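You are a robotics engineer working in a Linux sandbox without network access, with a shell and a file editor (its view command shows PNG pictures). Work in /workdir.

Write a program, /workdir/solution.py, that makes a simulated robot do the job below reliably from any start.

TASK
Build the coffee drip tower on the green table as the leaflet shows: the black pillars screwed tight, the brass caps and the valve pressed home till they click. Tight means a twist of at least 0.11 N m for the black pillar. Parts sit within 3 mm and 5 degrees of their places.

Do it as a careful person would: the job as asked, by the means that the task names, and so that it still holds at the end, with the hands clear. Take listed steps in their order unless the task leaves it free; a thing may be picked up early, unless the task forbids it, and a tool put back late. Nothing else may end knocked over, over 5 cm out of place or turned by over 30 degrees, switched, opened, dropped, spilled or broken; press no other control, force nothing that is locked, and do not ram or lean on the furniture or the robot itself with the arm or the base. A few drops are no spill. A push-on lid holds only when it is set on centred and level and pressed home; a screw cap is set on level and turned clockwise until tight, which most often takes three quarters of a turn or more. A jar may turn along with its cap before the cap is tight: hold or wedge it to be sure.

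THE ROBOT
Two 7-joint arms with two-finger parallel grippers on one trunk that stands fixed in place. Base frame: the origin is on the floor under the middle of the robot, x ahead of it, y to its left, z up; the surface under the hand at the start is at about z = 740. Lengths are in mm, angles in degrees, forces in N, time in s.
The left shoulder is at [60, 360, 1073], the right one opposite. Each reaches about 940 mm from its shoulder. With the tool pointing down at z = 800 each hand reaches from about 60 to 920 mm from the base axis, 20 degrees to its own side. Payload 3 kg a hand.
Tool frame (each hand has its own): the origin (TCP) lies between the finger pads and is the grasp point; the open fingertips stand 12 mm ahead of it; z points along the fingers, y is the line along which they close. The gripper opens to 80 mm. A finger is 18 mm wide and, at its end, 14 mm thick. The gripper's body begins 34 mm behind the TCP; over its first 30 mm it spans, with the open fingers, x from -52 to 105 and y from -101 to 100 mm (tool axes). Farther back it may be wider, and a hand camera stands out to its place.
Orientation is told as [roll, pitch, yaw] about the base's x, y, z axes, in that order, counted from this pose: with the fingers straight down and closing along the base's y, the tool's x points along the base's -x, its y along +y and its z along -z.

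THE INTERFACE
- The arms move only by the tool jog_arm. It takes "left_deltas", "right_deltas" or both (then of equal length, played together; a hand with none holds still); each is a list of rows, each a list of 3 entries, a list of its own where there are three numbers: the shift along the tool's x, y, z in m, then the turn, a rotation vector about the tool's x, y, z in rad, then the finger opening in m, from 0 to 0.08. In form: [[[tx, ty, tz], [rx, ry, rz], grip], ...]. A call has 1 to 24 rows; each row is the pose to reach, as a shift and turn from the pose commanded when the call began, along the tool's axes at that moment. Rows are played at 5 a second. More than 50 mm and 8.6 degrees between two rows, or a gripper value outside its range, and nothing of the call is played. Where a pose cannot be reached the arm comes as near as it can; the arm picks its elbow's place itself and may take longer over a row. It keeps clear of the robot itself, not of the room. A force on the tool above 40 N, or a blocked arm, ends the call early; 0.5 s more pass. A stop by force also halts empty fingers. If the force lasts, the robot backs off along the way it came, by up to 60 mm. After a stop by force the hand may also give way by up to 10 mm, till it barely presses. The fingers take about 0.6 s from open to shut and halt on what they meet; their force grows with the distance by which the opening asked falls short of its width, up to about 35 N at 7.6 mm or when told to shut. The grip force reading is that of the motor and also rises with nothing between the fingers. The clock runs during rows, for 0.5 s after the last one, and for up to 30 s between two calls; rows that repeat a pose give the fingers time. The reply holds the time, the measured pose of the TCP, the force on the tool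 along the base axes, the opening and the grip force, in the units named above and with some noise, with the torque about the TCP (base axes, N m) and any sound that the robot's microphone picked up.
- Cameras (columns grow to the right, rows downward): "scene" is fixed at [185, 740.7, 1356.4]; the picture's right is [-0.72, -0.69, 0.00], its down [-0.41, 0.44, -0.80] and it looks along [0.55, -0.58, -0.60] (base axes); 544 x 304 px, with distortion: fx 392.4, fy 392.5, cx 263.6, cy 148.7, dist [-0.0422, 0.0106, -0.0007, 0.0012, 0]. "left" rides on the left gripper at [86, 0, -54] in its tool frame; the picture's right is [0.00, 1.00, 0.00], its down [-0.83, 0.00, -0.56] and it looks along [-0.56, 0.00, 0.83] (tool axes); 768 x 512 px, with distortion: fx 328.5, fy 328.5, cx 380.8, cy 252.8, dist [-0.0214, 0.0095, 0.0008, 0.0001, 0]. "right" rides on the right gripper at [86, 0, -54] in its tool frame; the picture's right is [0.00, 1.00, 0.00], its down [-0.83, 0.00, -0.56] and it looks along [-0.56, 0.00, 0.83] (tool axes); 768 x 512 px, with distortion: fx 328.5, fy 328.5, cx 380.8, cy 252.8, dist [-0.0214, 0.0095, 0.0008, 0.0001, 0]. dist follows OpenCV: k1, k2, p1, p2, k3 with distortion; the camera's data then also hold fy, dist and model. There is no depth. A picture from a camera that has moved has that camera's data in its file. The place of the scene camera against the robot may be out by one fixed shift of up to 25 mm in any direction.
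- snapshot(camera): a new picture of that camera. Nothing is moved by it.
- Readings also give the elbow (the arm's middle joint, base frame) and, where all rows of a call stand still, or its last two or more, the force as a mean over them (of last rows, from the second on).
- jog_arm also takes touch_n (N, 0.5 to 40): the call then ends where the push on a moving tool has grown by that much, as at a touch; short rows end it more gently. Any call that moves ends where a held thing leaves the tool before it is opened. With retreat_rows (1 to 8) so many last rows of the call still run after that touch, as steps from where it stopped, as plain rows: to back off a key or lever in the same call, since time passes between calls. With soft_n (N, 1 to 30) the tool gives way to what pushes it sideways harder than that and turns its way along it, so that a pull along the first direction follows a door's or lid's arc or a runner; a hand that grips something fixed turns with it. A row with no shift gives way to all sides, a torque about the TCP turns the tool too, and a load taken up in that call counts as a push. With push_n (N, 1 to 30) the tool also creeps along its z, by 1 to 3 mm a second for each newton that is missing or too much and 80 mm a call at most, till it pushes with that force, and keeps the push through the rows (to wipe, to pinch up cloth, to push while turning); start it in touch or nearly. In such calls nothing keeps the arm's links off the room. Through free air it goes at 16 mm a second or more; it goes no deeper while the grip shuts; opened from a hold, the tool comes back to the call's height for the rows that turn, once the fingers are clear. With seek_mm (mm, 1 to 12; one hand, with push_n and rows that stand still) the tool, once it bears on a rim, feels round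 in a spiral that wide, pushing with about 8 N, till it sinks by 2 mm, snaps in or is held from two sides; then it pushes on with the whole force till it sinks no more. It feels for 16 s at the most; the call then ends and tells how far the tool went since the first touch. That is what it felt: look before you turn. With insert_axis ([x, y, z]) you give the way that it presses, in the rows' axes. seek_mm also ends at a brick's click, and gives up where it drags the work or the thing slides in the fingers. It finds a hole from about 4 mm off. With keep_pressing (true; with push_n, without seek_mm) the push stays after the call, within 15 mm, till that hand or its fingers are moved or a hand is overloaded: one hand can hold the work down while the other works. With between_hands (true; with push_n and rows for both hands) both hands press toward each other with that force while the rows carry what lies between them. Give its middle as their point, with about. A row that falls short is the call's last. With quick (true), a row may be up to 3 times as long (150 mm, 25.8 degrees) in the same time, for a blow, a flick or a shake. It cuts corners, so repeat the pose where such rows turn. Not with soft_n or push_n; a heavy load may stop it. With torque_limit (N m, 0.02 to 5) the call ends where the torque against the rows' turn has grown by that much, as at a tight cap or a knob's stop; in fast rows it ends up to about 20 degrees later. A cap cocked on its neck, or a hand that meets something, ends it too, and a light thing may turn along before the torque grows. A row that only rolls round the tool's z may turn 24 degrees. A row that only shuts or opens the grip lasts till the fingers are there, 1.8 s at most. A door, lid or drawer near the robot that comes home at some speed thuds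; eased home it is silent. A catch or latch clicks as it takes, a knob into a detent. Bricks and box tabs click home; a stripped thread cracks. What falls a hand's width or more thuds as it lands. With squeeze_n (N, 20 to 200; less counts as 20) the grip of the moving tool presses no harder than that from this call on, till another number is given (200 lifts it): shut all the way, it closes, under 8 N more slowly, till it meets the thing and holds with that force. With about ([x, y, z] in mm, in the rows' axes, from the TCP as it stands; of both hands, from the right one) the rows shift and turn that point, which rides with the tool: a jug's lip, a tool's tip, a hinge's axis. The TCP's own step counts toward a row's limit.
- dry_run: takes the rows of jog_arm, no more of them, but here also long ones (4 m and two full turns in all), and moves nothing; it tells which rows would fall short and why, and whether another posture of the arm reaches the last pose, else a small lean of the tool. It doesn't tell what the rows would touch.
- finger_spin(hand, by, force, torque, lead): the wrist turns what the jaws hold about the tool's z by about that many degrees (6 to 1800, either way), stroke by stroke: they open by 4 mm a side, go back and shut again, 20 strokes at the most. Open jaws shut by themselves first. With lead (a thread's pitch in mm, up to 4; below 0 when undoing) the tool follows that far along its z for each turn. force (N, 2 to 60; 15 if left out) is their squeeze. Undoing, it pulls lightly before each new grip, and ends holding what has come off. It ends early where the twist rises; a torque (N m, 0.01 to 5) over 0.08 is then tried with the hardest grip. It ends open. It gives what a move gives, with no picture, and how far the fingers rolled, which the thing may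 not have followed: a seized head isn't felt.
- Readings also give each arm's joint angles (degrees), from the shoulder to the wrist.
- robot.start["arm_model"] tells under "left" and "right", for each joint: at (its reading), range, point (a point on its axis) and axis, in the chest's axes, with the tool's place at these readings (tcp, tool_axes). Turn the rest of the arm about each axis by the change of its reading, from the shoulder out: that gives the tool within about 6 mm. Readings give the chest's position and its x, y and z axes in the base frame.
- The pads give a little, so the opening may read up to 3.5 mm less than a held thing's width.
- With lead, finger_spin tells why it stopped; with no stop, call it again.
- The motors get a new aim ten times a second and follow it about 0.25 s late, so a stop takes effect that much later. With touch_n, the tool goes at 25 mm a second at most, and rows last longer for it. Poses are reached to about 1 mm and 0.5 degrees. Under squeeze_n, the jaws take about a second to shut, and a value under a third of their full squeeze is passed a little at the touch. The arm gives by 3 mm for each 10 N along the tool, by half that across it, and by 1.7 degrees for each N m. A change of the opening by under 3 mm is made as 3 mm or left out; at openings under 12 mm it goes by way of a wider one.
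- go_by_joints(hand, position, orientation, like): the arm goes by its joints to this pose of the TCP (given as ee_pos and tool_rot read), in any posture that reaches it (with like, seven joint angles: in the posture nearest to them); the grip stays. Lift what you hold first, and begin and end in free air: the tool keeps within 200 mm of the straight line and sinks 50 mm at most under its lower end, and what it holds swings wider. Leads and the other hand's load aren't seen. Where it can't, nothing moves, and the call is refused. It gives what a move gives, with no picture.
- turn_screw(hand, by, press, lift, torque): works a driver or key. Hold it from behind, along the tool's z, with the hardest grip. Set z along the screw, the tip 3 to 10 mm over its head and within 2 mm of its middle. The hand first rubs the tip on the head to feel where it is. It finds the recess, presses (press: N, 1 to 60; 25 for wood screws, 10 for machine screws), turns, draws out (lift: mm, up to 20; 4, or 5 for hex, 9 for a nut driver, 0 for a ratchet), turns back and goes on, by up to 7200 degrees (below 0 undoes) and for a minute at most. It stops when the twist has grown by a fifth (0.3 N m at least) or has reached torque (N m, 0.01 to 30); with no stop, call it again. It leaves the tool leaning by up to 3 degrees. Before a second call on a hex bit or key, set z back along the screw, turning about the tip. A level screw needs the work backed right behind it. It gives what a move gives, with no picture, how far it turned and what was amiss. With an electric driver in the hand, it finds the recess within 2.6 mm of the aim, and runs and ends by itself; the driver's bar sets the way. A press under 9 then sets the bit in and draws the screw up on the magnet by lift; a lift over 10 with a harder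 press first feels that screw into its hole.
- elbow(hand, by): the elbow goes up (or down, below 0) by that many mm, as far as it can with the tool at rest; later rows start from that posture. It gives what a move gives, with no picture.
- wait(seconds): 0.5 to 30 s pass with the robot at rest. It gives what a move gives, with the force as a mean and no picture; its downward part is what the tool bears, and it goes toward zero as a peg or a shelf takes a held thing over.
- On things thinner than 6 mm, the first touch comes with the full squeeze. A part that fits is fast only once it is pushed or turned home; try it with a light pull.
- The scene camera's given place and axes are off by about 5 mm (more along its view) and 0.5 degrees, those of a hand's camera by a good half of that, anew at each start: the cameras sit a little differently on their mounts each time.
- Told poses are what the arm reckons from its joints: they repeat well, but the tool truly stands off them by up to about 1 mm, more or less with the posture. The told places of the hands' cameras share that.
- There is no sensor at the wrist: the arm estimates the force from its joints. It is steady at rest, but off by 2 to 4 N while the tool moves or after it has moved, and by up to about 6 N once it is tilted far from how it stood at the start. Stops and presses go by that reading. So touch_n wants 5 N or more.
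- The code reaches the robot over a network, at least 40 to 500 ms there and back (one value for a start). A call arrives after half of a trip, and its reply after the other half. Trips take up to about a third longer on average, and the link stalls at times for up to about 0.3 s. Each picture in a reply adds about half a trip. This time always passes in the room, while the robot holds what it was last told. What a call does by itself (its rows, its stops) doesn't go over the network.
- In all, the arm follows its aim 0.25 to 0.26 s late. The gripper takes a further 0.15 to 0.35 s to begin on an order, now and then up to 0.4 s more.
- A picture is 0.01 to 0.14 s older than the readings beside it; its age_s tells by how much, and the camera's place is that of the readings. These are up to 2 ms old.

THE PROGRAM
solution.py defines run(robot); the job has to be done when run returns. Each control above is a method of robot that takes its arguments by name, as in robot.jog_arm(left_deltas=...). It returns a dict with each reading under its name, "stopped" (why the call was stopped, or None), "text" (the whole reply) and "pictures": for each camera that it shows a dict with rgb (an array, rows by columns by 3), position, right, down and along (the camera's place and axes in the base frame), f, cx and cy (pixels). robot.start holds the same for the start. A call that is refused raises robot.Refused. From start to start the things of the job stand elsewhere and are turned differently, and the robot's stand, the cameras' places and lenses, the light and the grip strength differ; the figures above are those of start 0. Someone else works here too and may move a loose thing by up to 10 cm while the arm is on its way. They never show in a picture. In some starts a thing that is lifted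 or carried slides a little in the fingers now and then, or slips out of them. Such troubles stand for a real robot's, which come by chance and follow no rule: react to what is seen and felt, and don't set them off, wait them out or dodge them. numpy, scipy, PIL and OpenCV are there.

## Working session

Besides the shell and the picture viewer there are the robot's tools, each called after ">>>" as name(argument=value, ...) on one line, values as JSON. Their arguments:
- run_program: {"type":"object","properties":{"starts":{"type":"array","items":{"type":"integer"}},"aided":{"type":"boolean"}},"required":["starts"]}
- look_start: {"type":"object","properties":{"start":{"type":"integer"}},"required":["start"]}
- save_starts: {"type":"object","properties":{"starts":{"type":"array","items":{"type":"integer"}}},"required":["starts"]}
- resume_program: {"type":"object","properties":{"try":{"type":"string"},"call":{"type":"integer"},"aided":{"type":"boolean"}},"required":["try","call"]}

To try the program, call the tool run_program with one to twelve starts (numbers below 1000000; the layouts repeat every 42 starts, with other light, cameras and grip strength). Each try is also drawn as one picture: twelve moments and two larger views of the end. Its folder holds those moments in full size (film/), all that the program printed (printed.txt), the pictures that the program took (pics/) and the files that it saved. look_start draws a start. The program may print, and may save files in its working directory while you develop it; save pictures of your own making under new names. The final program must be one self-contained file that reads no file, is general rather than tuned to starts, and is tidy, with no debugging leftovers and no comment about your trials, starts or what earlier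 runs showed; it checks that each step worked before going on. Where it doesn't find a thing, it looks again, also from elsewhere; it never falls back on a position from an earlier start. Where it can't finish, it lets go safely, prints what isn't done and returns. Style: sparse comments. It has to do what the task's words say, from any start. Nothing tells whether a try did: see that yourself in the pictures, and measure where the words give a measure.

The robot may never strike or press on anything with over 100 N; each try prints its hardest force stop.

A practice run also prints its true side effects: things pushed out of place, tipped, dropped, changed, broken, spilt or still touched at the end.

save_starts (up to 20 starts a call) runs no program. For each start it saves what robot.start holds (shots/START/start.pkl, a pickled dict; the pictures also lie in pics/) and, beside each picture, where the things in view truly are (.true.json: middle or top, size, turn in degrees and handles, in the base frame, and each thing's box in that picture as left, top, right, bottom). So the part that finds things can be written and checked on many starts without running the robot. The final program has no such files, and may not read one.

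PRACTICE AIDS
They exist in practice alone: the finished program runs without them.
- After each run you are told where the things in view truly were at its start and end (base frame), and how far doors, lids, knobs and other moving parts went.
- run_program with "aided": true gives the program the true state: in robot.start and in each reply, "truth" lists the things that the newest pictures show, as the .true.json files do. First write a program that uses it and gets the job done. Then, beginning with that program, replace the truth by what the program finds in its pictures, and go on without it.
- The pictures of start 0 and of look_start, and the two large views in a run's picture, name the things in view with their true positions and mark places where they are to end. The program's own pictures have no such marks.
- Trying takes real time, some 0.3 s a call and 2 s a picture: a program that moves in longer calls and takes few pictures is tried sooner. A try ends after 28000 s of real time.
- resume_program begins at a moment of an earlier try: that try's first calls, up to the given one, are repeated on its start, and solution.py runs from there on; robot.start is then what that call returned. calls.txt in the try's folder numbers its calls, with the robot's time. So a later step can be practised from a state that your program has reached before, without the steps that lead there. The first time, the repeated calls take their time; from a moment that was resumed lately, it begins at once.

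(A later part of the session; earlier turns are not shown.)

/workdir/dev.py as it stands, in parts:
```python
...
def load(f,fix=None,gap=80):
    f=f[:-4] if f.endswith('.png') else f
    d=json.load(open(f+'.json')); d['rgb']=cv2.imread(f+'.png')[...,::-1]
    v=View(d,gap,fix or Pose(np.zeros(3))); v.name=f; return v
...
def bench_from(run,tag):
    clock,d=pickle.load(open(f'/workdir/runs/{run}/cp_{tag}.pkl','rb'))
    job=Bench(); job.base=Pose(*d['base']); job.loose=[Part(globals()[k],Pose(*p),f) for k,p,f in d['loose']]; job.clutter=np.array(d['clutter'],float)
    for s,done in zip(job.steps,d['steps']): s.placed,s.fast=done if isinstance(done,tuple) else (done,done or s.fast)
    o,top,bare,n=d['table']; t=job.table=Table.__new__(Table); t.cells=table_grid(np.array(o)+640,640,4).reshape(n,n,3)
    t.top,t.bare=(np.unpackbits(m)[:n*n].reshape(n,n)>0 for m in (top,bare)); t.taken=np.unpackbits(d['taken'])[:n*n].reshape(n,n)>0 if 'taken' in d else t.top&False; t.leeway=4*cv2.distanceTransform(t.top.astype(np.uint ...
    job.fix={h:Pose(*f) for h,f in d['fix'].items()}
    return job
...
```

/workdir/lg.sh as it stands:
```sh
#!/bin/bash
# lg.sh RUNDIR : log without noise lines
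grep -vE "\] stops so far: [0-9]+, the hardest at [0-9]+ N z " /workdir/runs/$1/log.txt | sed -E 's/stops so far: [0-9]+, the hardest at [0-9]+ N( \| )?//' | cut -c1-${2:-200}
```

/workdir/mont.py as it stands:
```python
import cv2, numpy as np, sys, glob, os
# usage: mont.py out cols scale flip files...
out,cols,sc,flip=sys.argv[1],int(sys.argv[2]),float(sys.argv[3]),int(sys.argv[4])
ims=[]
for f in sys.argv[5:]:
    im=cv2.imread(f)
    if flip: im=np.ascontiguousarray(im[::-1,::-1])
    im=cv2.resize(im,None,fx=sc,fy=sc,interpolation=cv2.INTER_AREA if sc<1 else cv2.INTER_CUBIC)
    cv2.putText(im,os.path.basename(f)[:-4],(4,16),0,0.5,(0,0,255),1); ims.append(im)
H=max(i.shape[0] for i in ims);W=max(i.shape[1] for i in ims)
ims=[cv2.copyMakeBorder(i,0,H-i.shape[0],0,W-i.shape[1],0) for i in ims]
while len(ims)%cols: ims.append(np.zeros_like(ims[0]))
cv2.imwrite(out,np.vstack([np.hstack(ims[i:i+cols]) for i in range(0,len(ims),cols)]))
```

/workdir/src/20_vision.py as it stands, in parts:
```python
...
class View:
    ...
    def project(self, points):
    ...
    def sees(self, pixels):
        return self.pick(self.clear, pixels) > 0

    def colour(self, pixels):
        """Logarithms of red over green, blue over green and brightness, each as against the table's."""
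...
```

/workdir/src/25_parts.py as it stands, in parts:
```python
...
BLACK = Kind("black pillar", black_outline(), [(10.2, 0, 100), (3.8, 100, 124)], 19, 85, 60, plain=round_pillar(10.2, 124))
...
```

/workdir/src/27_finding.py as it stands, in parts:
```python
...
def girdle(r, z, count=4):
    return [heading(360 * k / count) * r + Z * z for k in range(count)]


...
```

>>> run_program(starts=[9,12,19,20,21,22,23,25], aided=true)

```text
start 9: the program ran to its end; ended at 587 s after 206 calls; force stops 1, the hardest at 40 N; side effects: none; picture: runs/032_start9/film.png
truly, at the start (base frame, mm): beech pillar middle [548.0, -143.0, 811.0], turned -60.0 degrees; beech pillar middle [576.0, -190.0, 811.0], turned -60.0 degrees; beech pillar middle [603.0, -238.0, 811.0], turned -60.0 degrees; walnut ring middle [467.0, 200.0, 745.0], turned -95.0 degrees; walnut ring middle [690.0, 192.0, 745.0], turned -92.0 degrees; amber carafe middle [493.0, 338.0, 774.0], turned 21.0 degrees; grounds glass middle [627.0, 332.0, 774.0], turned 141.0 degrees; blue drip tank middle [733.0, 319.0, 779.0], turned -118.0 degrees; stem filter middle [760.0, -40.0, 766.0], turned 97.0 degrees; drip spreader middle [730.0, 76.0, 748.0], turned 93.0 degrees; tank cover middle [781.0, -155.0, 748.0], turned -64.0 degrees; black pillar middle [488.0, -178.0, 814.0], turned -60.0 degrees; brass cap middle [695.0, -149.0, 748.0], turned 73.0 degrees; black pillar middle [515.0, -225.0, 814.0], turned -60.0 degrees; brass cap middle [512.0, -387.0, 748.0], turned -93.0 degrees; black pillar middle [543.0, -273.0, 814.0], turned -60.0 degrees
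truly, at the end (base frame, mm): beech pillar middle [553.0, -161.0, 811.0], turned -53.0 degrees; beech pillar middle [587.0, -205.0, 811.0], turned -53.0 degrees; beech pillar middle [620.0, -249.0, 811.0], turned -53.0 degrees; walnut ring middle [467.0, 200.0, 745.0], turned -95.0 degrees; walnut ring middle [690.0, 192.0, 745.0], turned -92.0 degrees; amber carafe middle [493.0, 338.0, 774.0], turned 21.0 degrees; grounds glass middle [627.0, 332.0, 774.0], turned 141.0 degrees; blue drip tank middle [733.0, 319.0, 779.0], turned -118.0 degrees; stem filter middle [760.0, -40.0, 766.0], turned 97.0 degrees; drip spreader middle [730.0, 76.0, 748.0], turned 93.0 degrees; tank cover middle [781.0, -155.0, 748.0], turned -64.0 degrees; black pillar middle [641.0, 9.0, 825.0], turned -62.0 degrees; brass cap middle [695.0, -149.0, 748.0], turned 73.0 degrees; black pillar middle [440.0, -203.0, 750.0], turned -53.0 degrees; brass cap middle [512.0, -401.0, 748.0], turned -119.0 degrees; black pillar middle [565.0, -292.0, 814.0], turned -54.0 degrees
Setback: the black pillar slipped out.
Setback: the fingers missed the black pillar.
Setback: the fingers missed the black pillar.
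Setback: the fingers missed the black pillar.
Setback: the fingers missed the black pillar.
Setback: the fingers missed the black pillar.
Setback: the fingers missed the black pillar.
Setback: the fingers missed the black pillar.
Setback: the fingers missed the black pillar.
Setback: the fingers missed the black pillar.
Setback: the fingers missed the black pillar.
TROUBLE gave up on the black pillar 2

start 12: the program ran to its end; ended at 1310 s after 423 calls; force stops 0; side effects: none; picture: runs/032_start12/film.png
truly, at the start (base frame, mm): beech pillar middle [650.0, -40.0, 811.0], turned -90.0 degrees; beech pillar middle [650.0, -95.0, 811.0], turned -90.0 degrees; beech pillar middle [650.0, -150.0, 811.0], turned -90.0 degrees; walnut ring middle [339.0, 238.0, 745.0], turned -169.0 degrees; walnut ring middle [705.0, 289.0, 745.0], turned -104.0 degrees; amber carafe middle [589.0, 462.0, 774.0], turned 15.0 degrees; grounds glass middle [428.0, 444.0, 774.0], turned -113.0 degrees; blue drip tank middle [731.0, 160.0, 779.0], turned -126.0 degrees; stem filter middle [374.0, -139.0, 766.0], turned 99.0 degrees; drip spreader middle [760.0, 59.0, 748.0], turned -166.0 degrees; tank cover middle [776.0, -153.0, 748.0], turned 13.0 degrees; black pillar middle [580.0, -40.0, 814.0], turned -90.0 degrees; brass cap middle [708.0, -47.0, 748.0], turned -10.0 degrees; black pillar middle [580.0, -95.0, 814.0], turned -90.0 degrees; brass cap middle [687.0, -104.0, 748.0], turned -127.0 degrees; black pillar middle [580.0, -150.0, 814.0], turned -90.0 degrees
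truly, at the end (base frame, mm): beech pillar middle [632.0, 101.0, 932.0], turned -114.0 degrees; beech pillar middle [558.0, 169.0, 932.0], turned -58.0 degrees; beech pillar middle [535.0, 71.0, 932.0], turned -28.0 degrees; walnut ring middle [565.0, 103.0, 868.0], turned 137.0 degrees; walnut ring middle [589.0, 110.0, 978.0], turned -103.0 degrees; amber carafe middle [575.0, 113.0, 797.0], turned 2.0 degrees; grounds glass middle [574.0, 114.0, 889.0], turned -140.0 degrees; blue drip tank middle [574.0, 113.0, 1004.0], turned -123.0 degrees; stem filter middle [574.0, 114.0, 885.0], turned 131.0 degrees; drip spreader middle [574.0, 113.0, 924.0], turned 121.0 degrees; tank cover middle [574.0, 113.0, 1044.0], turned 30.0 degrees; black pillar middle [632.0, 101.0, 825.0], turned -70.0 degrees; brass cap middle [632.0, 100.0, 993.0], turned -67.0 degrees; black pillar middle [536.0, 71.0, 825.0], turned -42.0 degrees; brass cap middle [535.0, 71.0, 993.0], turned -70.0 degrees; black pillar middle [558.0, 169.0, 825.0], turned -145.0 degrees
finished 1310.0 19

start 19: the program ran to its end; ended at 1281 s after 422 calls; force stops 0; side effects: none; picture: runs/032_start19/film.png
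truly, at the start (base frame, mm): beech pillar middle [714.0, 12.0, 811.0], turned -78.0 degrees; beech pillar middle [725.0, -41.0, 811.0], turned -78.0 degrees; beech pillar middle [737.0, -95.0, 811.0], turned -78.0 degrees; walnut ring middle [588.0, 322.0, 745.0], turned -84.0 degrees; walnut ring middle [780.0, 339.0, 745.0], turned -94.0 degrees; amber carafe middle [465.0, 368.0, 774.0], turned 82.0 degrees; grounds glass middle [721.0, 471.0, 774.0], turned 84.0 degrees; blue drip tank middle [807.0, 491.0, 779.0], turned -100.0 degrees; stem filter middle [881.0, 46.0, 766.0], turned -55.0 degrees; drip spreader middle [416.0, 77.0, 748.0], turned -7.0 degrees; tank cover middle [780.0, 168.0, 748.0], turned 52.0 degrees; black pillar middle [645.0, -2.0, 814.0], turned -78.0 degrees; brass cap middle [493.0, -86.0, 748.0], turned 160.0 degrees; black pillar middle [657.0, -56.0, 814.0], turned -78.0 degrees; brass cap middle [597.0, -231.0, 748.0], turned 148.0 degrees; black pillar middle [669.0, -110.0, 814.0], turned -78.0 degrees
truly, at the end (base frame, mm): beech pillar middle [674.0, 147.0, 932.0], turned -52.0 degrees; beech pillar middle [608.0, 223.0, 932.0], turned -51.0 degrees; beech pillar middle [575.0, 128.0, 932.0], turned -37.0 degrees; walnut ring middle [633.0, 162.0, 978.0], turned -109.0 degrees; walnut ring middle [633.0, 160.0, 868.0], turned -109.0 degrees; amber carafe middle [618.0, 166.0, 797.0], turned 122.0 degrees; grounds glass middle [619.0, 165.0, 889.0], turned 51.0 degrees; blue drip tank middle [619.0, 166.0, 1004.0], turned -119.0 degrees; stem filter middle [619.0, 166.0, 885.0], turned -164.0 degrees; drip spreader middle [619.0, 166.0, 924.0], turned 19.0 degrees; tank cover middle [618.0, 167.0, 1044.0], turned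 63.0 degrees; black pillar middle [674.0, 147.0, 825.0], turned -62.0 degrees; brass cap middle [608.0, 223.0, 993.0], turned -155.0 degrees; black pillar middle [575.0, 128.0, 825.0], turned -47.0 degrees; brass cap middle [575.0, 128.0, 993.0], turned -76.0 degrees; black pillar middle [608.0, 223.0, 825.0], turned 12.0 degrees
finished 1280.4 19

start 20: the program ran to its end; ended at 1462 s after 439 calls; force stops 0; side effects: none; picture: runs/032_start20/film.png
truly, at the start (base frame, mm): beech pillar middle [700.0, 10.0, 811.0], turned -90.0 degrees; beech pillar middle [700.0, -45.0, 811.0], turned -90.0 degrees; beech pillar middle [700.0, -100.0, 811.0], turned -90.0 degrees; walnut ring middle [578.0, 345.0, 745.0], turned -90.0 degrees; walnut ring middle [722.0, 343.0, 745.0], turned -91.0 degrees; amber carafe middle [498.0, 520.0, 774.0], turned 50.0 degrees; grounds glass middle [405.0, 347.0, 774.0], turned 83.0 degrees; blue drip tank middle [669.0, 464.0, 779.0], turned -87.0 degrees; stem filter middle [858.0, 23.0, 766.0], turned 142.0 degrees; drip spreader middle [765.0, 125.0, 748.0], turned 74.0 degrees; tank cover middle [873.0, 99.0, 748.0], turned -3.0 degrees; black pillar middle [630.0, 10.0, 814.0], turned -90.0 degrees; brass cap middle [522.0, -68.0, 748.0], turned 135.0 degrees; black pillar middle [630.0, -45.0, 814.0], turned -90.0 degrees; brass cap middle [497.0, 66.0, 748.0], turned -156.0 degrees; black pillar middle [630.0, -100.0, 814.0], turned -90.0 degrees
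truly, at the end (base frame, mm): beech pillar middle [683.0, 156.0, 933.0], turned -68.0 degrees; beech pillar middle [605.0, 218.0, 933.0], turned -53.0 degrees; beech pillar middle [590.0, 118.0, 933.0], turned -53.0 degrees; walnut ring middle [617.0, 152.0, 978.0], turned 142.0 degrees; walnut ring middle [641.0, 161.0, 868.0], turned -98.0 degrees; amber carafe middle [626.0, 164.0, 797.0], turned 57.0 degrees; grounds glass middle [627.0, 163.0, 889.0], turned 75.0 degrees; blue drip tank middle [669.0, 464.0, 779.0], turned -87.0 degrees; stem filter middle [626.0, 163.0, 886.0], turned 179.0 degrees; drip spreader middle [627.0, 163.0, 925.0], turned 67.0 degrees; tank cover middle [400.0, -140.0, 748.0], turned 133.0 degrees; black pillar middle [605.0, 218.0, 825.0], turned -53.0 degrees; brass cap middle [522.0, -68.0, 748.0], turned 135.0 degrees; black pillar middle [590.0, 119.0, 825.0], turned -53.0 degrees; brass cap middle [683.0, 156.0, 994.0], turned 80.0 degrees; black pillar middle [684.0, 155.0, 825.0], turned 8.0 degrees
Setback: the brass cap slipped out.
Setback: the brass cap is not where it was.
Setback: the brass cap is not where it was.
Setback: the brass cap is not where it was.
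Setback: the brass cap is not where it was.
Setback: the brass cap is not where it was.
Setback: the brass cap is not where it was.
Setback: the brass cap is not where it was.
Setback: the brass cap is not where it was.
Setback: the brass cap is not where it was.
Setback: the brass cap is not where it was.
TROUBLE gave up on the brass cap 14

start 21: the program ran to its end; ended at 1198 s after 440 calls; force stops 0; side effects: none; picture: runs/032_start21/film.png
truly, at the start (base frame, mm): beech pillar middle [635.0, -47.0, 811.0], turned -86.0 degrees; beech pillar middle [639.0, -102.0, 811.0], turned -86.0 degrees; beech pillar middle [642.0, -157.0, 811.0], turned -86.0 degrees; walnut ring middle [542.0, 303.0, 745.0], turned -6.0 degrees; walnut ring middle [737.0, 229.0, 745.0], turned -85.0 degrees; amber carafe middle [358.0, 371.0, 774.0], turned 9.0 degrees; grounds glass middle [511.0, 465.0, 774.0], turned -91.0 degrees; blue drip tank middle [720.0, 370.0, 779.0], turned -23.0 degrees; stem filter middle [825.0, -17.0, 766.0], turned -27.0 degrees; drip spreader middle [730.0, 30.0, 748.0], turned 69.0 degrees; tank cover middle [823.0, 73.0, 748.0], turned 57.0 degrees; black pillar middle [565.0, -52.0, 814.0], turned -86.0 degrees; brass cap middle [454.0, 202.0, 748.0], turned -164.0 degrees; black pillar middle [569.0, -107.0, 814.0], turned -86.0 degrees; brass cap middle [580.0, -280.0, 748.0], turned -173.0 degrees; black pillar middle [573.0, -162.0, 814.0], turned -86.0 degrees
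truly, at the end (base frame, mm): beech pillar middle [629.0, 98.0, 932.0], turned -120.0 degrees; beech pillar middle [562.0, 172.0, 932.0], turned -60.0 degrees; beech pillar middle [531.0, 77.0, 932.0], turned -44.0 degrees; walnut ring middle [588.0, 110.0, 868.0], turned -108.0 degrees; walnut ring middle [588.0, 111.0, 978.0], turned -108.0 degrees; amber carafe middle [574.0, 114.0, 797.0], turned -144.0 degrees; grounds glass middle [574.0, 114.0, 889.0], turned -124.0 degrees; blue drip tank middle [574.0, 115.0, 1004.0], turned -41.0 degrees; stem filter middle [573.0, 115.0, 885.0], turned 104.0 degrees; drip spreader middle [573.0, 114.0, 924.0], turned 51.0 degrees; tank cover middle [574.0, 115.0, 1044.0], turned 24.0 degrees; black pillar middle [629.0, 97.0, 825.0], turned -75.0 degrees; brass cap middle [562.0, 172.0, 993.0], turned 46.0 degrees; black pillar middle [531.0, 77.0, 825.0], turned -48.0 degrees; brass cap middle [531.0, 76.0, 993.0], turned -21.0 degrees; black pillar middle [563.0, 172.0, 825.0], turned -2.0 degrees
Setback: no clear way for the left arm.
finished 1197.5 19

start 22: the program ran to its end; ended at 1311 s after 415 calls; force stops 0; side effects: none; picture: runs/032_start22/film.png
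truly, at the start (base frame, mm): beech pillar middle [653.0, -116.0, 811.0], turned -84.0 degrees; beech pillar middle [658.0, -170.0, 811.0], turned -84.0 degrees; beech pillar middle [664.0, -225.0, 811.0], turned -84.0 degrees; walnut ring middle [545.0, 186.0, 745.0], turned -98.0 degrees; walnut ring middle [703.0, 194.0, 745.0], turned -111.0 degrees; amber carafe middle [387.0, 236.0, 774.0], turned 15.0 degrees; grounds glass middle [489.0, 330.0, 774.0], turned 90.0 degrees; blue drip tank middle [717.0, 328.0, 779.0], turned -133.0 degrees; stem filter middle [815.0, -288.0, 766.0], turned 23.0 degrees; drip spreader middle [781.0, -84.0, 748.0], turned -121.0 degrees; tank cover middle [712.0, 29.0, 748.0], turned -107.0 degrees; black pillar middle [583.0, -123.0, 814.0], turned -84.0 degrees; black pillar middle [589.0, -178.0, 814.0], turned -84.0 degrees; black pillar middle [595.0, -232.0, 814.0], turned -84.0 degrees; brass cap middle [820.0, -167.0, 748.0], turned -139.0 degrees; drip valve middle [565.0, -286.0, 812.0], turned -84.0 degrees
truly, at the end (base frame, mm): beech pillar middle [542.0, -36.0, 932.0], turned -138.0 degrees; beech pillar middle [557.0, 63.0, 932.0], turned -19.0 degrees; beech pillar middle [635.0, 0.0, 932.0], turned -108.0 degrees; walnut ring middle [593.0, 7.0, 868.0], turned -99.0 degrees; walnut ring middle [568.0, -3.0, 978.0], turned 141.0 degrees; amber carafe middle [578.0, 8.0, 797.0], turned 6.0 degrees; grounds glass middle [579.0, 9.0, 889.0], turned 81.0 degrees; blue drip tank middle [578.0, 9.0, 1004.0], turned -172.0 degrees; stem filter middle [579.0, 8.0, 885.0], turned 61.0 degrees; drip spreader middle [579.0, 8.0, 924.0], turned -161.0 degrees; tank cover middle [579.0, 9.0, 1044.0], turned -71.0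 degrees; black pillar middle [635.0, 0.0, 825.0], turned -67.0 degrees; brass cap middle [541.0, -36.0, 993.0], turned -39.0 degrees; black pillar middle [541.0, -36.0, 825.0], turned -55.0 degrees; brass cap middle [635.0, 0.0, 993.0], turned 51.0 degrees; black pillar middle [557.0, 63.0, 825.0], turned -143.0 degrees
finished 1311.2 19

start 23: the program ran to its end; ended at 1301 s after 427 calls; force stops 0; side effects: none; picture: runs/032_start23/film.png
truly, at the start (base frame, mm): beech pillar middle [615.0, -30.0, 811.0], turned -87.0 degrees; beech pillar middle [617.0, -84.0, 811.0], turned -87.0 degrees; beech pillar middle [620.0, -139.0, 811.0], turned -87.0 degrees; walnut ring middle [455.0, 331.0, 745.0], turned -174.0 degrees; walnut ring middle [709.0, 389.0, 745.0], turned -79.0 degrees; amber carafe middle [463.0, 470.0, 774.0], turned -108.0 degrees; grounds glass middle [713.0, 192.0, 774.0], turned -5.0 degrees; blue drip tank middle [553.0, 502.0, 779.0], turned 12.0 degrees; stem filter middle [706.0, -163.0, 766.0], turned -124.0 degrees; drip spreader middle [718.0, 112.0, 748.0], turned -95.0 degrees; tank cover middle [852.0, 84.0, 748.0], turned 55.0 degrees; black pillar middle [545.0, -33.0, 814.0], turned -87.0 degrees; brass cap middle [754.0, -22.0, 748.0], turned 164.0 degrees; black pillar middle [547.0, -88.0, 814.0], turned -87.0 degrees; brass cap middle [754.0, -83.0, 748.0], turned 61.0 degrees; black pillar middle [550.0, -143.0, 814.0], turned -87.0 degrees
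truly, at the end (base frame, mm): beech pillar middle [634.0, 152.0, 932.0], turned -56.0 degrees; beech pillar middle [562.0, 223.0, 932.0], turned -56.0 degrees; beech pillar middle [537.0, 125.0, 932.0], turned -52.0 degrees; walnut ring middle [567.0, 156.0, 978.0], turned 135.0 degrees; walnut ring middle [593.0, 162.0, 868.0], turned -104.0 degrees; amber carafe middle [578.0, 166.0, 797.0], turned -62.0 degrees; grounds glass middle [578.0, 165.0, 889.0], turned 12.0 degrees; blue drip tank middle [578.0, 165.0, 1004.0], turned -18.0 degrees; stem filter middle [578.0, 165.0, 885.0], turned -90.0 degrees; drip spreader middle [578.0, 165.0, 924.0], turned -109.0 degrees; tank cover middle [578.0, 165.0, 1044.0], turned -92.0 degrees; black pillar middle [634.0, 152.0, 825.0], turned -57.0 degrees; brass cap middle [634.0, 152.0, 993.0], turned -60.0 degrees; black pillar middle [537.0, 125.0, 825.0], turned -42.0 degrees; brass cap middle [562.0, 223.0, 993.0], turned 15.0 degrees; black pillar middle [562.0, 222.0, 825.0], turned 3.0 degrees
Setback: the beech pillar slipped out.
finished 1300.8 19

start 25: the program ran to its end; ended at 797 s after 223 calls; force stops 0; side effects: none; picture: runs/032_start25/film.png
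truly, at the start (base frame, mm): beech pillar middle [539.0, -192.0, 811.0], turned -70.0 degrees; beech pillar middle [558.0, -244.0, 811.0], turned -70.0 degrees; beech pillar middle [577.0, -296.0, 811.0], turned -70.0 degrees; walnut ring middle [417.0, 150.0, 745.0], turned 165.0 degrees; walnut ring middle [704.0, 195.0, 745.0], turned 83.0 degrees; amber carafe middle [427.0, 297.0, 774.0], turned -41.0 degrees; grounds glass middle [575.0, 230.0, 774.0], turned -68.0 degrees; blue drip tank middle [608.0, 348.0, 779.0], turned -93.0 degrees; stem filter middle [432.0, -56.0, 766.0], turned -33.0 degrees; drip spreader middle [721.0, -3.0, 748.0], turned 114.0 degrees; tank cover middle [734.0, -323.0, 748.0], turned 54.0 degrees; black pillar middle [474.0, -216.0, 814.0], turned -70.0 degrees; brass cap middle [775.0, -67.0, 748.0], turned 129.0 degrees; black pillar middle [492.0, -268.0, 814.0], turned -70.0 degrees; brass cap middle [797.0, -213.0, 748.0], turned 132.0 degrees; black pillar middle [511.0, -319.0, 814.0], turned -70.0 degrees
truly, at the end (base frame, mm): beech pillar middle [539.0, -192.0, 811.0], turned -70.0 degrees; beech pillar middle [558.0, -244.0, 811.0], turned -70.0 degrees; beech pillar middle [577.0, -296.0, 811.0], turned -70.0 degrees; walnut ring middle [417.0, 149.0, 745.0], turned 165.0 degrees; walnut ring middle [704.0, 195.0, 745.0], turned 83.0 degrees; amber carafe middle [585.0, 142.0, 769.0], turned 117.0 degrees; grounds glass middle [700.0, 295.0, 774.0], turned -83.0 degrees; blue drip tank middle [608.0, 348.0, 779.0], turned -93.0 degrees; stem filter middle [432.0, -56.0, 766.0], turned -33.0 degrees; drip spreader middle [401.0, -130.0, 748.0], turned 54.0 degrees; tank cover middle [734.0, -323.0, 748.0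], turned 54.0 degrees; black pillar middle [634.0, -49.0, 825.0], turned -71.0 degrees; brass cap middle [775.0, -67.0, 748.0], turned 129.0 degrees; black pillar middle [561.0, 20.0, 825.0], turned -71.0 degrees; brass cap middle [797.0, -213.0, 748.0], turned 132.0 degrees; black pillar middle [538.0, -78.0, 825.0], turned -58.0 degrees
Setback: the carafe slipped out.
Setback: the carafe slipped out.
Setback: the fingers did not get to the carafe.
Setback: the carafe is not where it was.
Setback: the fingers did not get to the carafe.
Setback: the fingers did not get to the carafe.
Setback: the carafe has moved.
Setback: the carafe is not where it was.
Setback: the carafe is not where it was.
Setback: the right arm did not get there: it fell short.
Setback: the carafe is not where it was.
TROUBLE gave up on the carafe 4
```

```bash
cd /workdir; ./lg.sh 032_start9 230 | sed -n '8,48p'
```

```text
    [jog_arm left 102s] touch z 863.3 F [ 1.1 -1.   2. ] gap 18.6
  inserted: short 3.8
    [finger_spin left 164s] fingers rolled: 1000.0 | strokes: 7 z 861.3 F [ 0.4 -0.3  0.6] gap 29.7
    [finger_spin left 202s] fingers rolled: 417.0 | strokes: 5 | stopped: the twist at the wrist rose to the torque asked for z 860.5 F [-2.1  0.5  0.2] gap 29.7
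    [finger_spin left 215s] fingers rolled: 1.0 | strokes: 2 | stopped: the twist at the wrist rose to the torque asked for z 860.5 F [-1.1 -0.5  0.2] gap 29.7
  seat 0.79 [-0.5 -0.4] base [583.5  12.7] -3.5 T[641.0, 9.0, 825.0] tilt 0 d004
== checkpoint 01 clock 218.5 wall 315
PLAN black pillar left cost 3.3 pick [ 515.1 -225.   813.6] -30/-0 put -33/-0 0.4s
  likeness 0.87 [ 515.5 -225.7  813.6] T[515.0, -225.0, 814.0] tilt 0 d005
  took: moved [ 0.4 -0.6  0. ] gap 18.6 hold [-0.6  0.  -0.7] [0. 0. 0.]
    [jog_arm left 234s] stopped in row 7 (left hand): the held thing left the tool; the commanded pose is now the measured one z 906.3 F [0.6 1.  0.9] gap 0.0
  travel failed the black pillar slipped out [507.1 -74.6 906.3] [557.1  64.9 905.3] [-0.2  0.2  1.4] [30.2, 25.1, 14.8, 110.7, -8.7, 45.1, 17.7] model [492.  41.   0.   3.] [ 211.3  270.2 1348.2] [227.9, 238.0, 1325.0]
!! TROUBLE the black pillar slipped out
SEEK [507.1 -74.6 906.3]
  refresh 3 base [-0.  -0.1] 0.0 forgot []
  in seat False []
  stock 3 True [('black pillar', [426.0, -174.0, 749.0], 90, 0.73, 'T[425.0, -174.0, 751.0] tilt 90')]
PLAN black pillar left cost 25.5 pick [ 425.9 -174.1  749.4] -149/-42 stage [400.   72.6 740. ] -150/48 0.7s
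  likeness 0.77 [ 425.3 -173.5  749.4] T[425.0, -174.0, 751.0] tilt 90 d006
!! TROUBLE the fingers missed the black pillar
SEEK [ 425.3 -173.5  749.4]
  refresh 3 base [-0.6  1.2] -0.0 forgot []
  stock 3 True [('black pillar', [427.0, -177.0, 750.0], 89, 0.82, 'T[427.0, -178.0, 750.0] tilt 90')]
PLAN black pillar left cost 26.7 pick [ 426.9 -177.4  749.5] -149/-35 stage [400.   15.4 750.2] -90/-36 1.3s
  likeness 0.59 [ 426.8 -177.4  749.5] T[427.0, -178.0, 750.0] tilt 90 d007
!! TROUBLE the fingers missed the black pillar
SEEK [ 426.8 -177.4  749.5]
  refresh 3 base [-0.1 -0.1] -0.0 forgot []
  stock 3 True [('black pillar', [427.0, -177.0, 749.0], 89, 0.75, 'T[427.0, -178.0, 750.0] tilt 90')]
PLAN black pillar left cost 26.8 pick [ 426.8 -177.2  748.9] -148/-35 stage [400.   15.3 750.2] -90/-36 1.3s
  likeness 0.58 [ 427.2 -178.2  748.9] T[427.0, -178.0, 750.0] tilt 90 d008
!! TROUBLE the fingers missed the black pillar
SEEK [ 427.2 -178.2  748.9]
  refresh 3 base [0.3 0.1] -0.0 forgot []
  stock 3 True [('black pillar', [429.0, -181.0, 750.0], 89, 0.8, 'T[429.0, -181.0, 750.0] tilt 90')]
PLAN black pillar left cost 26.4 pick [ 428.8 -181.1  749.7] -148/-35 stage [400.   15.3 750.2] -90/-36 1.1s
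  likeness 0.56 [ 428.5 -181.2  749.7] T[429.0, -181.0, 750.0] tilt 90 d009
!! TROUBLE the fingers missed the black pillar
SEEK [ 428.5 -181.2  749.7]
  refresh 3 base [-0.2 -0.1] -0.0 forgot []
  stock 3 True [('black pillar', [431.0, -187.0, 749.0], 89, 0.81, 'T[431.0, -187.0, 750.0] tilt 90')]
```

```bash
cd /workdir && python3 mont.py tmp/m.jpg 3 1.0 0 runs/032_start9/d006*.jpg runs/032_start9/d007*.jpg runs/032_start9/d009*.jpg; ls runs/032_start9/pics | sed -n 20,34p | tr '\n' ' '; grep -n "force\|40 N" runs/032_start9/log.txt | cut -c1-260
```

```text
018_left.png 022_right.json 022_right.png 024_right.json 024_right.png 027_right.json 027_right.png 029_right.json 029_right.png 031_right.json 031_right.png 034_right.json 034_right.png 036_right.json 036_right.png 57:    [jog_arm left 435s] stopped in row 1 (left hand): the force on the tool passed its limit at 40 N (the readings are from after the stop); the commanded pose is now the measured one z 774.5 F [-0.9  0.8 -1.1] gap 0.0
```

View /workdir/tmp/m.jpg

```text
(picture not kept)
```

```bash
cd /workdir && ./lg.sh 032_start20 200 | grep -n "" | sed -n '/slipped out/,$p' | head -22 | cut -c1-220
```

```text
166:  travel failed the brass cap slipped out [434.9 278.4 870.1] [ 609.1  226.6 1022.5] [ 34.3 -29.4 116.6] [-49.6, 6.7, 52.4, 147.2, 26.7, 49.8, -13.6] model [567.  96.  55. 135.] [ 263.7  376.  1327.8]
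167:!! TROUBLE the brass cap slipped out
168:SEEK [434.9 278.4 870.1]
169:  refresh 3 base [ 0.3 -0.1] -0.1 forgot []
170:  stock 3 True [('brass cap', [438.0, 275.0, 750.0], 0, 0.51, 'T[522.0, -68.0, 748.0] tilt 100')]
171:PLAN brass cap right cost 5.0 pick [437.8 274.9 750.1] 60/12 put 52/12 1.1s
172:  likeness 0.48 [440.7 278.9 750.1] T[522.0, -68.0, 748.0] tilt 100 d068
173:  likeness 0.62 [439.4 276.8 748. ] T[522.0, -68.0, 748.0] tilt 100 d069
174:!! TROUBLE the brass cap is not where it was
175:SEEK [440.7 278.9 750.1]
176:  refresh 3 base [-0.1  0. ] -0.1 forgot []
177:  stock 3 True [('brass cap', [438.0, 274.0, 750.0], 0, 0.52, 'T[522.0, -68.0, 748.0] tilt 100')]
178:PLAN brass cap right cost 5.0 pick [437.9 274.5 750.1] 60/12 put 51/12 1.5s
179:  likeness 0.48 [440.3 278.5 750.1] T[522.0, -68.0, 748.0] tilt 100 d070
180:  likeness 0.61 [439.2 276.4 748. ] T[522.0, -68.0, 748.0] tilt 100 d071
181:!! TROUBLE the brass cap is not where it was
182:SEEK [440.3 278.5 750.1]
183:  refresh 3 base [0.  0.3] -0.1 forgot []
184:  stock 3 True [('brass cap', [438.0, 275.0, 750.0], 0, 0.5, 'T[522.0, -68.0, 748.0] tilt 100')]
185:PLAN brass cap right cost 5.1 pick [437.6 275.  750.1] 60/12 put 51/12 1.4s
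186:  likeness 0.48 [440.4 278.6 750.1] T[522.0, -68.0, 748.0] tilt 100 d072
187:  likeness 0.62 [439.3 276.6 748. ] T[522.0, -68.0, 748.0] tilt 100 d073
```

```bash
cd /workdir && ./lg.sh 032_start25 250 | sed -n '/PLAN carafe/,$p' | grep -v "refresh\|^SEEK\|in seat" | head -56 | cut -c1-210
```

```text
PLAN carafe left cost 9.1 pick [427.2 297.9 774.1] -150/6 put -73/6 0.4s
  likeness 0.77 [427.1 297.3 774.1] T[427.0, 297.0, 774.0] tilt 0 d015
    [jog_arm left 547s] stopped in row 1 (left hand): the held thing left the tool; the commanded pose is now the measured one z 869.0 F [-1.6  1.1  0.5] gap 36.6
!! TROUBLE the carafe slipped out
  stock 3 True [('carafe', [424.0, 290.0, 774.0], 0, 0.63, 'T[424.0, 290.0, 774.0] tilt 0')]
PLAN carafe left cost 9.2 pick [423.8 290.  774.1] -150/6 put -73/6 0.4s
  likeness 0.58 [424.  290.1 774.1] T[424.0, 290.0, 774.0] tilt 0 d016
  took: moved [0.1 0.1 0. ] gap 46.1 hold [-0.6  0.  -0.3] [0. 0. 0.]
    [jog_arm left 575s] stopped in row 4 (left hand): the held thing left the tool; the commanded pose is now the measured one z 908.7 F [-1.1  0.6  0.6] gap 0.0
  travel failed the carafe slipped out [442.9 236.9 908.7] [576.8 -34.  962.5] [ -6.3   0.1 -62. ] [10.8, -6.6, 6.0, 153.4, 10.2, 36.4, -127.1] model [552.  47.   5.  40.] [ 215.   244.7 1336.3] [103.1, 343.0, 
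!! TROUBLE the carafe slipped out
  stock 3 True [('carafe', [475.0, 211.0, 769.0], 98, 0.36, 'T[472.0, 210.0, 773.0] tilt 88')]
PLAN carafe left cost 24.7 pick [475.3 211.1 769. ] -135/-49 stage [400.  25. 740.] -135/50 0.9s
  likeness 0.35 [473.  211.3 769. ] T[472.0, 210.0, 773.0] tilt 88 d017
    [jog_arm left 596s] touch z 800.4 F [-1.7  0.4  0.8] gap 64.2
!! TROUBLE the fingers did not get to the carafe
PLAN carafe right cost 12.3 pick [473.  211.3 769. ] 38/-0 stage [ 640.8 -168.1  774. ] 150/-0 1.5s
  likeness 0.21 [476.2 202.9 769. ] T[473.0, 210.0, 772.0] tilt 88 d018
!! TROUBLE the carafe is not where it was
  stock 3 True [('carafe', [478.0, 216.0, 769.0], 98, 0.38, 'T[473.0, 210.0, 772.0] tilt 88')]
PLAN carafe right cost 12.3 pick [478.5 216.  769. ] 29/-0 stage [ 640.8 -168.1  774. ] 150/-0 1.4s
  likeness 0.38 [482.6 225.9 769. ] T[473.0, 210.0, 772.0] tilt 88 d019
    [jog_arm right 638s] touch z 809.0 F [ 0.1  0.5 -0.3] gap 63.8
!! TROUBLE the fingers did not get to the carafe
PLAN carafe right cost 13.0 pick [482.6 225.9 769. ] -144/-10 stage [383.1  -4.2 774. ] 60/-10 1.5s
  likeness 0.33 [473.7 227.7 769. ] T[474.0, 211.0, 773.0] tilt 89 d020
    [jog_arm right 650s] touch z 805.4 F [-0.6  0.2 -0.6] gap 63.8
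!! TROUBLE the fingers did not get to the carafe
PLAN carafe right cost 22.4 pick [473.7 227.7 769. ] 24/35 stage [400.  25. 740.] 60/-63 1.0s
  likeness 0.38 [483.9 237.7 769. ] T[474.0, 213.0, 772.0] tilt 88 d021
!! TROUBLE the carafe has moved
PLAN carafe left cost 25.7 pick [483.9 237.7 769. ] -143/-49 stage [400.  25. 740.] -135/50 1.0s
  likeness 0.30 [482.7 228.9 769. ] T[474.0, 213.0, 772.0] tilt 88 d022
!! TROUBLE the carafe is not where it was
  stock 3 True [('carafe', [475.0, 213.0, 769.0], 98, 0.48, 'T[474.0, 213.0, 772.0] tilt 88')]
PLAN grounds glass left cost 3.7 pick [574.8 231.  774.1] 30/-0 stage [700. 295. 740.] 15/-0 4.8s
  likeness 0.59 [574.4 230.1 774.1] T[575.0, 230.0, 774.0] tilt 0 d023
  took: moved [-0.3 -0.9  0. ] gap 55.0 hold [-0.1  0.  -0.1] [0. 0. 0.]
  hold [ 0.6 -0.3 -0.2] [-0.5 -0.3  0. ] score 0.54 gap 55.0 [699.8 295.  824.3] tilt 0.5 T[700.0, 296.0, 824.0] tilt 0 d024
    [jog_arm left 714s] touch z 803.9 F [-1.3  0.   0.4] gap 55.0
== checkpoint 05 clock 717.9 wall 795
PLAN carafe right cost 20.3 pick [474.7 213.2 769. ] 117/35 stage [400.  25. 740.] 60/-64 1.1s
  likeness 0.21 [471.8 219.  769. ] T[474.0, 213.0, 772.0] tilt 88 d025
!! TROUBLE the carafe is not where it was
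  stock 3 True [('carafe', [473.0, 213.0, 769.0], 98, 0.44, 'T[474.0, 213.0, 772.0] tilt 88')]
PLAN carafe right cost 20.5 pick [473.2 212.8 769. ] 114/35 stage [400.  25. 740.] 60/-63 1.1s
  travel failed the right arm did not get there: it fell short [479.9 183.7 831.9] [483.6 189.3 828.3] [ 0.1  0.  -0.5] [163.7, -98.6, -97.5, 99.1, -79.2, 54.7, -37.1] model [581.  39.  57. 111.] [ 239.7 -159.5
!! TROUBLE the right arm did not get there: it fell short
PLAN carafe left cost 11.1 pick [473.2 212.8 769. ] -66/-10 stage [546.3 145.  774. ] 0/-10 1.8s
  likeness 0.38 [476.1 210.4 769. ] T[474.0, 213.0, 772.0] tilt 88 d026
  took: moved [ 0.9 -3.3  0. ] gap 46.7 hold [-0.5  0.  -0.3] [0. 0. 0.]
    [jog_arm left 790s] touch z 766.2 F [-0.1  0.1  1.2] gap 46.7
== checkpoint 06 clock 793.0 wall 851
PLAN carafe left cost 19.7 pick [580. 145. 769.] 0/-49 stage [580. 145. 740.] -120/50 1.1s
  likeness 0.00 [585.2 141.8 769. ] T[585.0, 142.0, 769.0] tilt 99 d027
!! TROUBLE the carafe is not where it was
```

```bash
cd /workdir && python3 mont.py tmp/m.jpg 3 0.9 0 runs/032_start20/d068*.jpg runs/032_start20/d069*.jpg runs/032_start25/d017*.jpg runs/032_start25/d020*.jpg runs/032_start25/d026*.jpg runs/032_start25/d027*.jpg
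```

```text
(no output)
```

View /workdir/tmp/m.jpg

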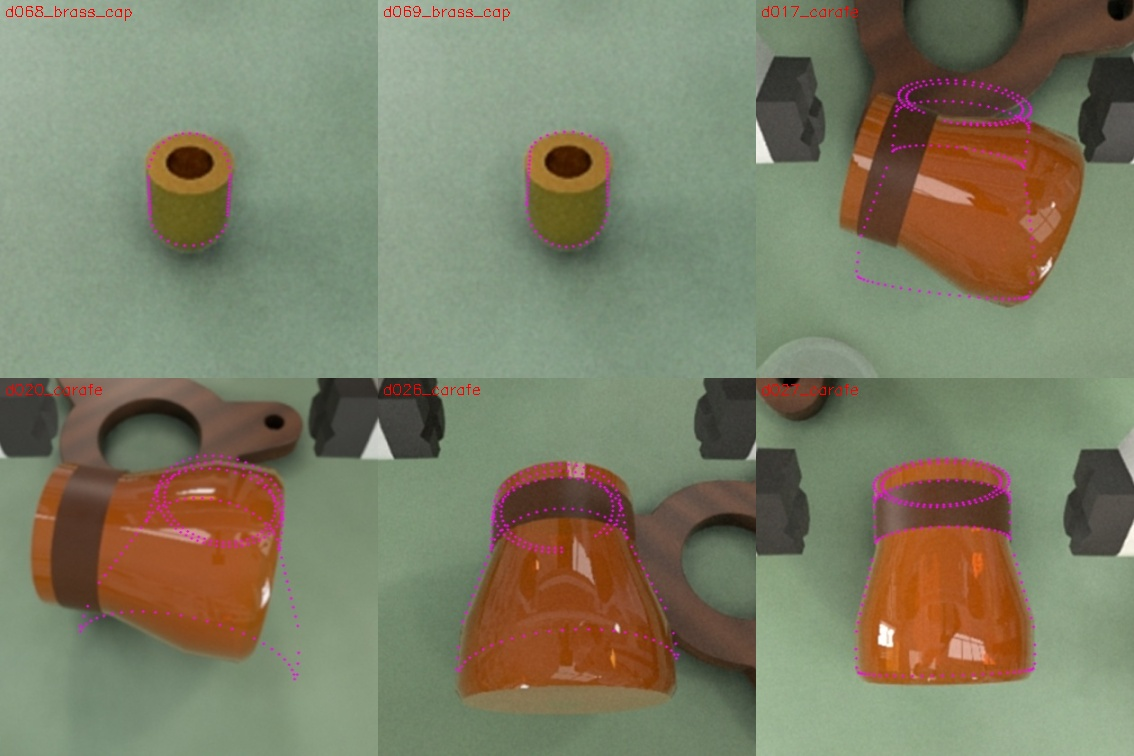

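```bash
cd /workdir
cat > tmp/t12.py <<'E'
exec(open('/workdir/dev.py').read())
run='032_start25'; job=bench_from(run,'06'); fs=sorted(f for f in glob.glob(f'runs/{run}/pics/*.png') if 'scene' not in f)
for f in fs[-24:]:
    v=load(f,job.fix['left' if 'left' in f else 'right']); p=np.array([585,142,769.]) if f==fs[-1] else np.array([473,211,772.])
    px=v.project(p+np.array(girdle(12,0))); 
    if v.sees(px).all(): c=v.colour(px); print(f[-13:],np.median(c,0),c.min(0),c.max(0))
E
python3 tmp/t12.py; ls runs/032_start25/pics/*.png | tail -26 | xargs -n1 basename | tr '\n' ' '; echo; ls runs/032_start20/pics/*.png | tail -44 | head -10 | xargs -n1 basename | tr '\n' ' '; cat cp.py | head -30
```

```text
/145_left.png [ 0.42 -0.03 -0.5 ] [-0.01 -0.14 -1.11] [ 0.43  0.02 -0.23]
/155_left.png [ 0.77 -0.54 -0.56] [ 0.65 -0.75 -0.68] [ 0.82 -0.25 -0.34]
/157_left.png [ 0.79 -0.53 -0.54] [ 0.72 -0.63 -0.59] [ 0.81 -0.43 -0.49]
/159_left.png [ 0.72 -0.44 -0.47] [ 0.42 -0.49 -0.52] [0.75 0.07 0.13]
/161_left.png [ 0.75 -0.45 -0.46] [ 0.6  -0.48 -0.52] [ 0.8  -0.14 -0.17]
168_right.png [ 0.81 -0.59 -0.52] [ 0.76 -1.5  -0.91] [ 0.89 -0.39 -0.41]
/171_left.png [ 0.76 -0.48 -0.63] [ 0.52 -1.46 -0.97] [ 0.9  -0.07 -0.49]
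/173_left.png [ 0.76 -0.45 -0.51] [ 0.6  -0.61 -0.59] [ 0.8  -0.17 -0.16]
/175_left.png [ 0.73 -0.44 -0.48] [ 0.41 -0.47 -0.52] [0.75 0.06 0.13]
179_right.png [ 0.82 -0.68 -0.58] [ 0.74 -1.56 -0.94] [ 0.89 -0.35 -0.41]
185_right.png [ 0.75 -0.47 -0.48] [ 0.52 -0.66 -0.59] [ 0.79 -0.06 -0.05]
191_right.png [ 0.79 -0.42 -0.55] [ 0.67 -0.83 -0.72] [ 0.84 -0.18 -0.39]
/196_left.png [ 0.75 -0.43 -0.46] [ 0.65 -0.51 -0.54] [ 0.79 -0.21 -0.27]
/199_left.png [ 0.73 -0.35 -0.55] [ 0.52 -0.59 -0.7 ] [ 0.77 -0.08 -0.4 ]
/201_left.png [ 0.74 -0.38 -0.49] [ 0.48 -0.82 -0.74] [ 0.84 -0.01  0.01]
/203_left.png [ 0.72 -0.43 -0.49] [ 0.41 -0.47 -0.51] [0.75 0.06 0.11]
223_right.png [ 0.72 -0.74 -0.69] [ 0.69 -0.95 -0.81] [ 0.76 -0.63 -0.63]
/227_left.png [ 0.75 -0.42 -0.56] [ 0.52 -0.72 -0.72] [ 0.82 -0.08 -0.53]
/229_left.png [ 0.75 -0.4  -0.49] [ 0.45 -0.75 -0.67] [0.84 0.03 0.07]
/232_left.png [ 0.65 -0.27 -0.35] [ 0.43 -0.48 -0.47] [0.74 0.05 0.09]
/239_left.png [ 0.76 -0.44 -0.51] [ 0.39 -0.57 -0.58] [0.79 0.09 0.16]
/254_left.png [ 0.81 -1.1  -0.77] [ 0.8  -1.33 -0.95] [ 0.87 -0.76 -0.68]
141_left.png 143_left.png 145_left.png 155_left.png 157_left.png 159_left.png 161_left.png 168_right.png 171_left.png 173_left.png 175_left.png 179_right.png 185_right.png 191_right.png 196_left.png 199_left.png 201_left.png 203_left.png 205_left.png 213_left.png 223_right.png 227_left.png 229_left.png 232_left.png 239_left.png 254_left.png 
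348_left.png 356_left.png 360_right.png 376_left.png 384_left.png 386_left.png 388_left.png 391_right.png 395_left.png 397_left.png # cp.py RUN:TAG[:STEPS[:DROP]] ... -> exp/state.py holding several states keyed by clock
import sys,pickle,glob,zlib,base64
S={}
for a in sys.argv[1:]:
    run,tag,*rest=a.split(':')
    d=f'/workdir/runs/{run}'
    clock,state=pickle.load(open(f'{d}/cp_{tag}.pkl','rb'))
    L=[l.split() for l in open(d+'/calls.txt')]
    c=min(L,key=lambda l:abs(float(l[1])-clock))
    state['STEPS']=int(rest[0]) if rest else 99; state['DROP']=eval(rest[1]) if len(rest)>1 else None
    S[clock]=state; print(run,c,clock)
open('/workdir/exp/state.py','w').write('STATES=pickle.loads(zlib.decompress(base64.b64decode(%r)))\n'%base64.b64encode(zlib.compress(pickle.dumps(S))))
```

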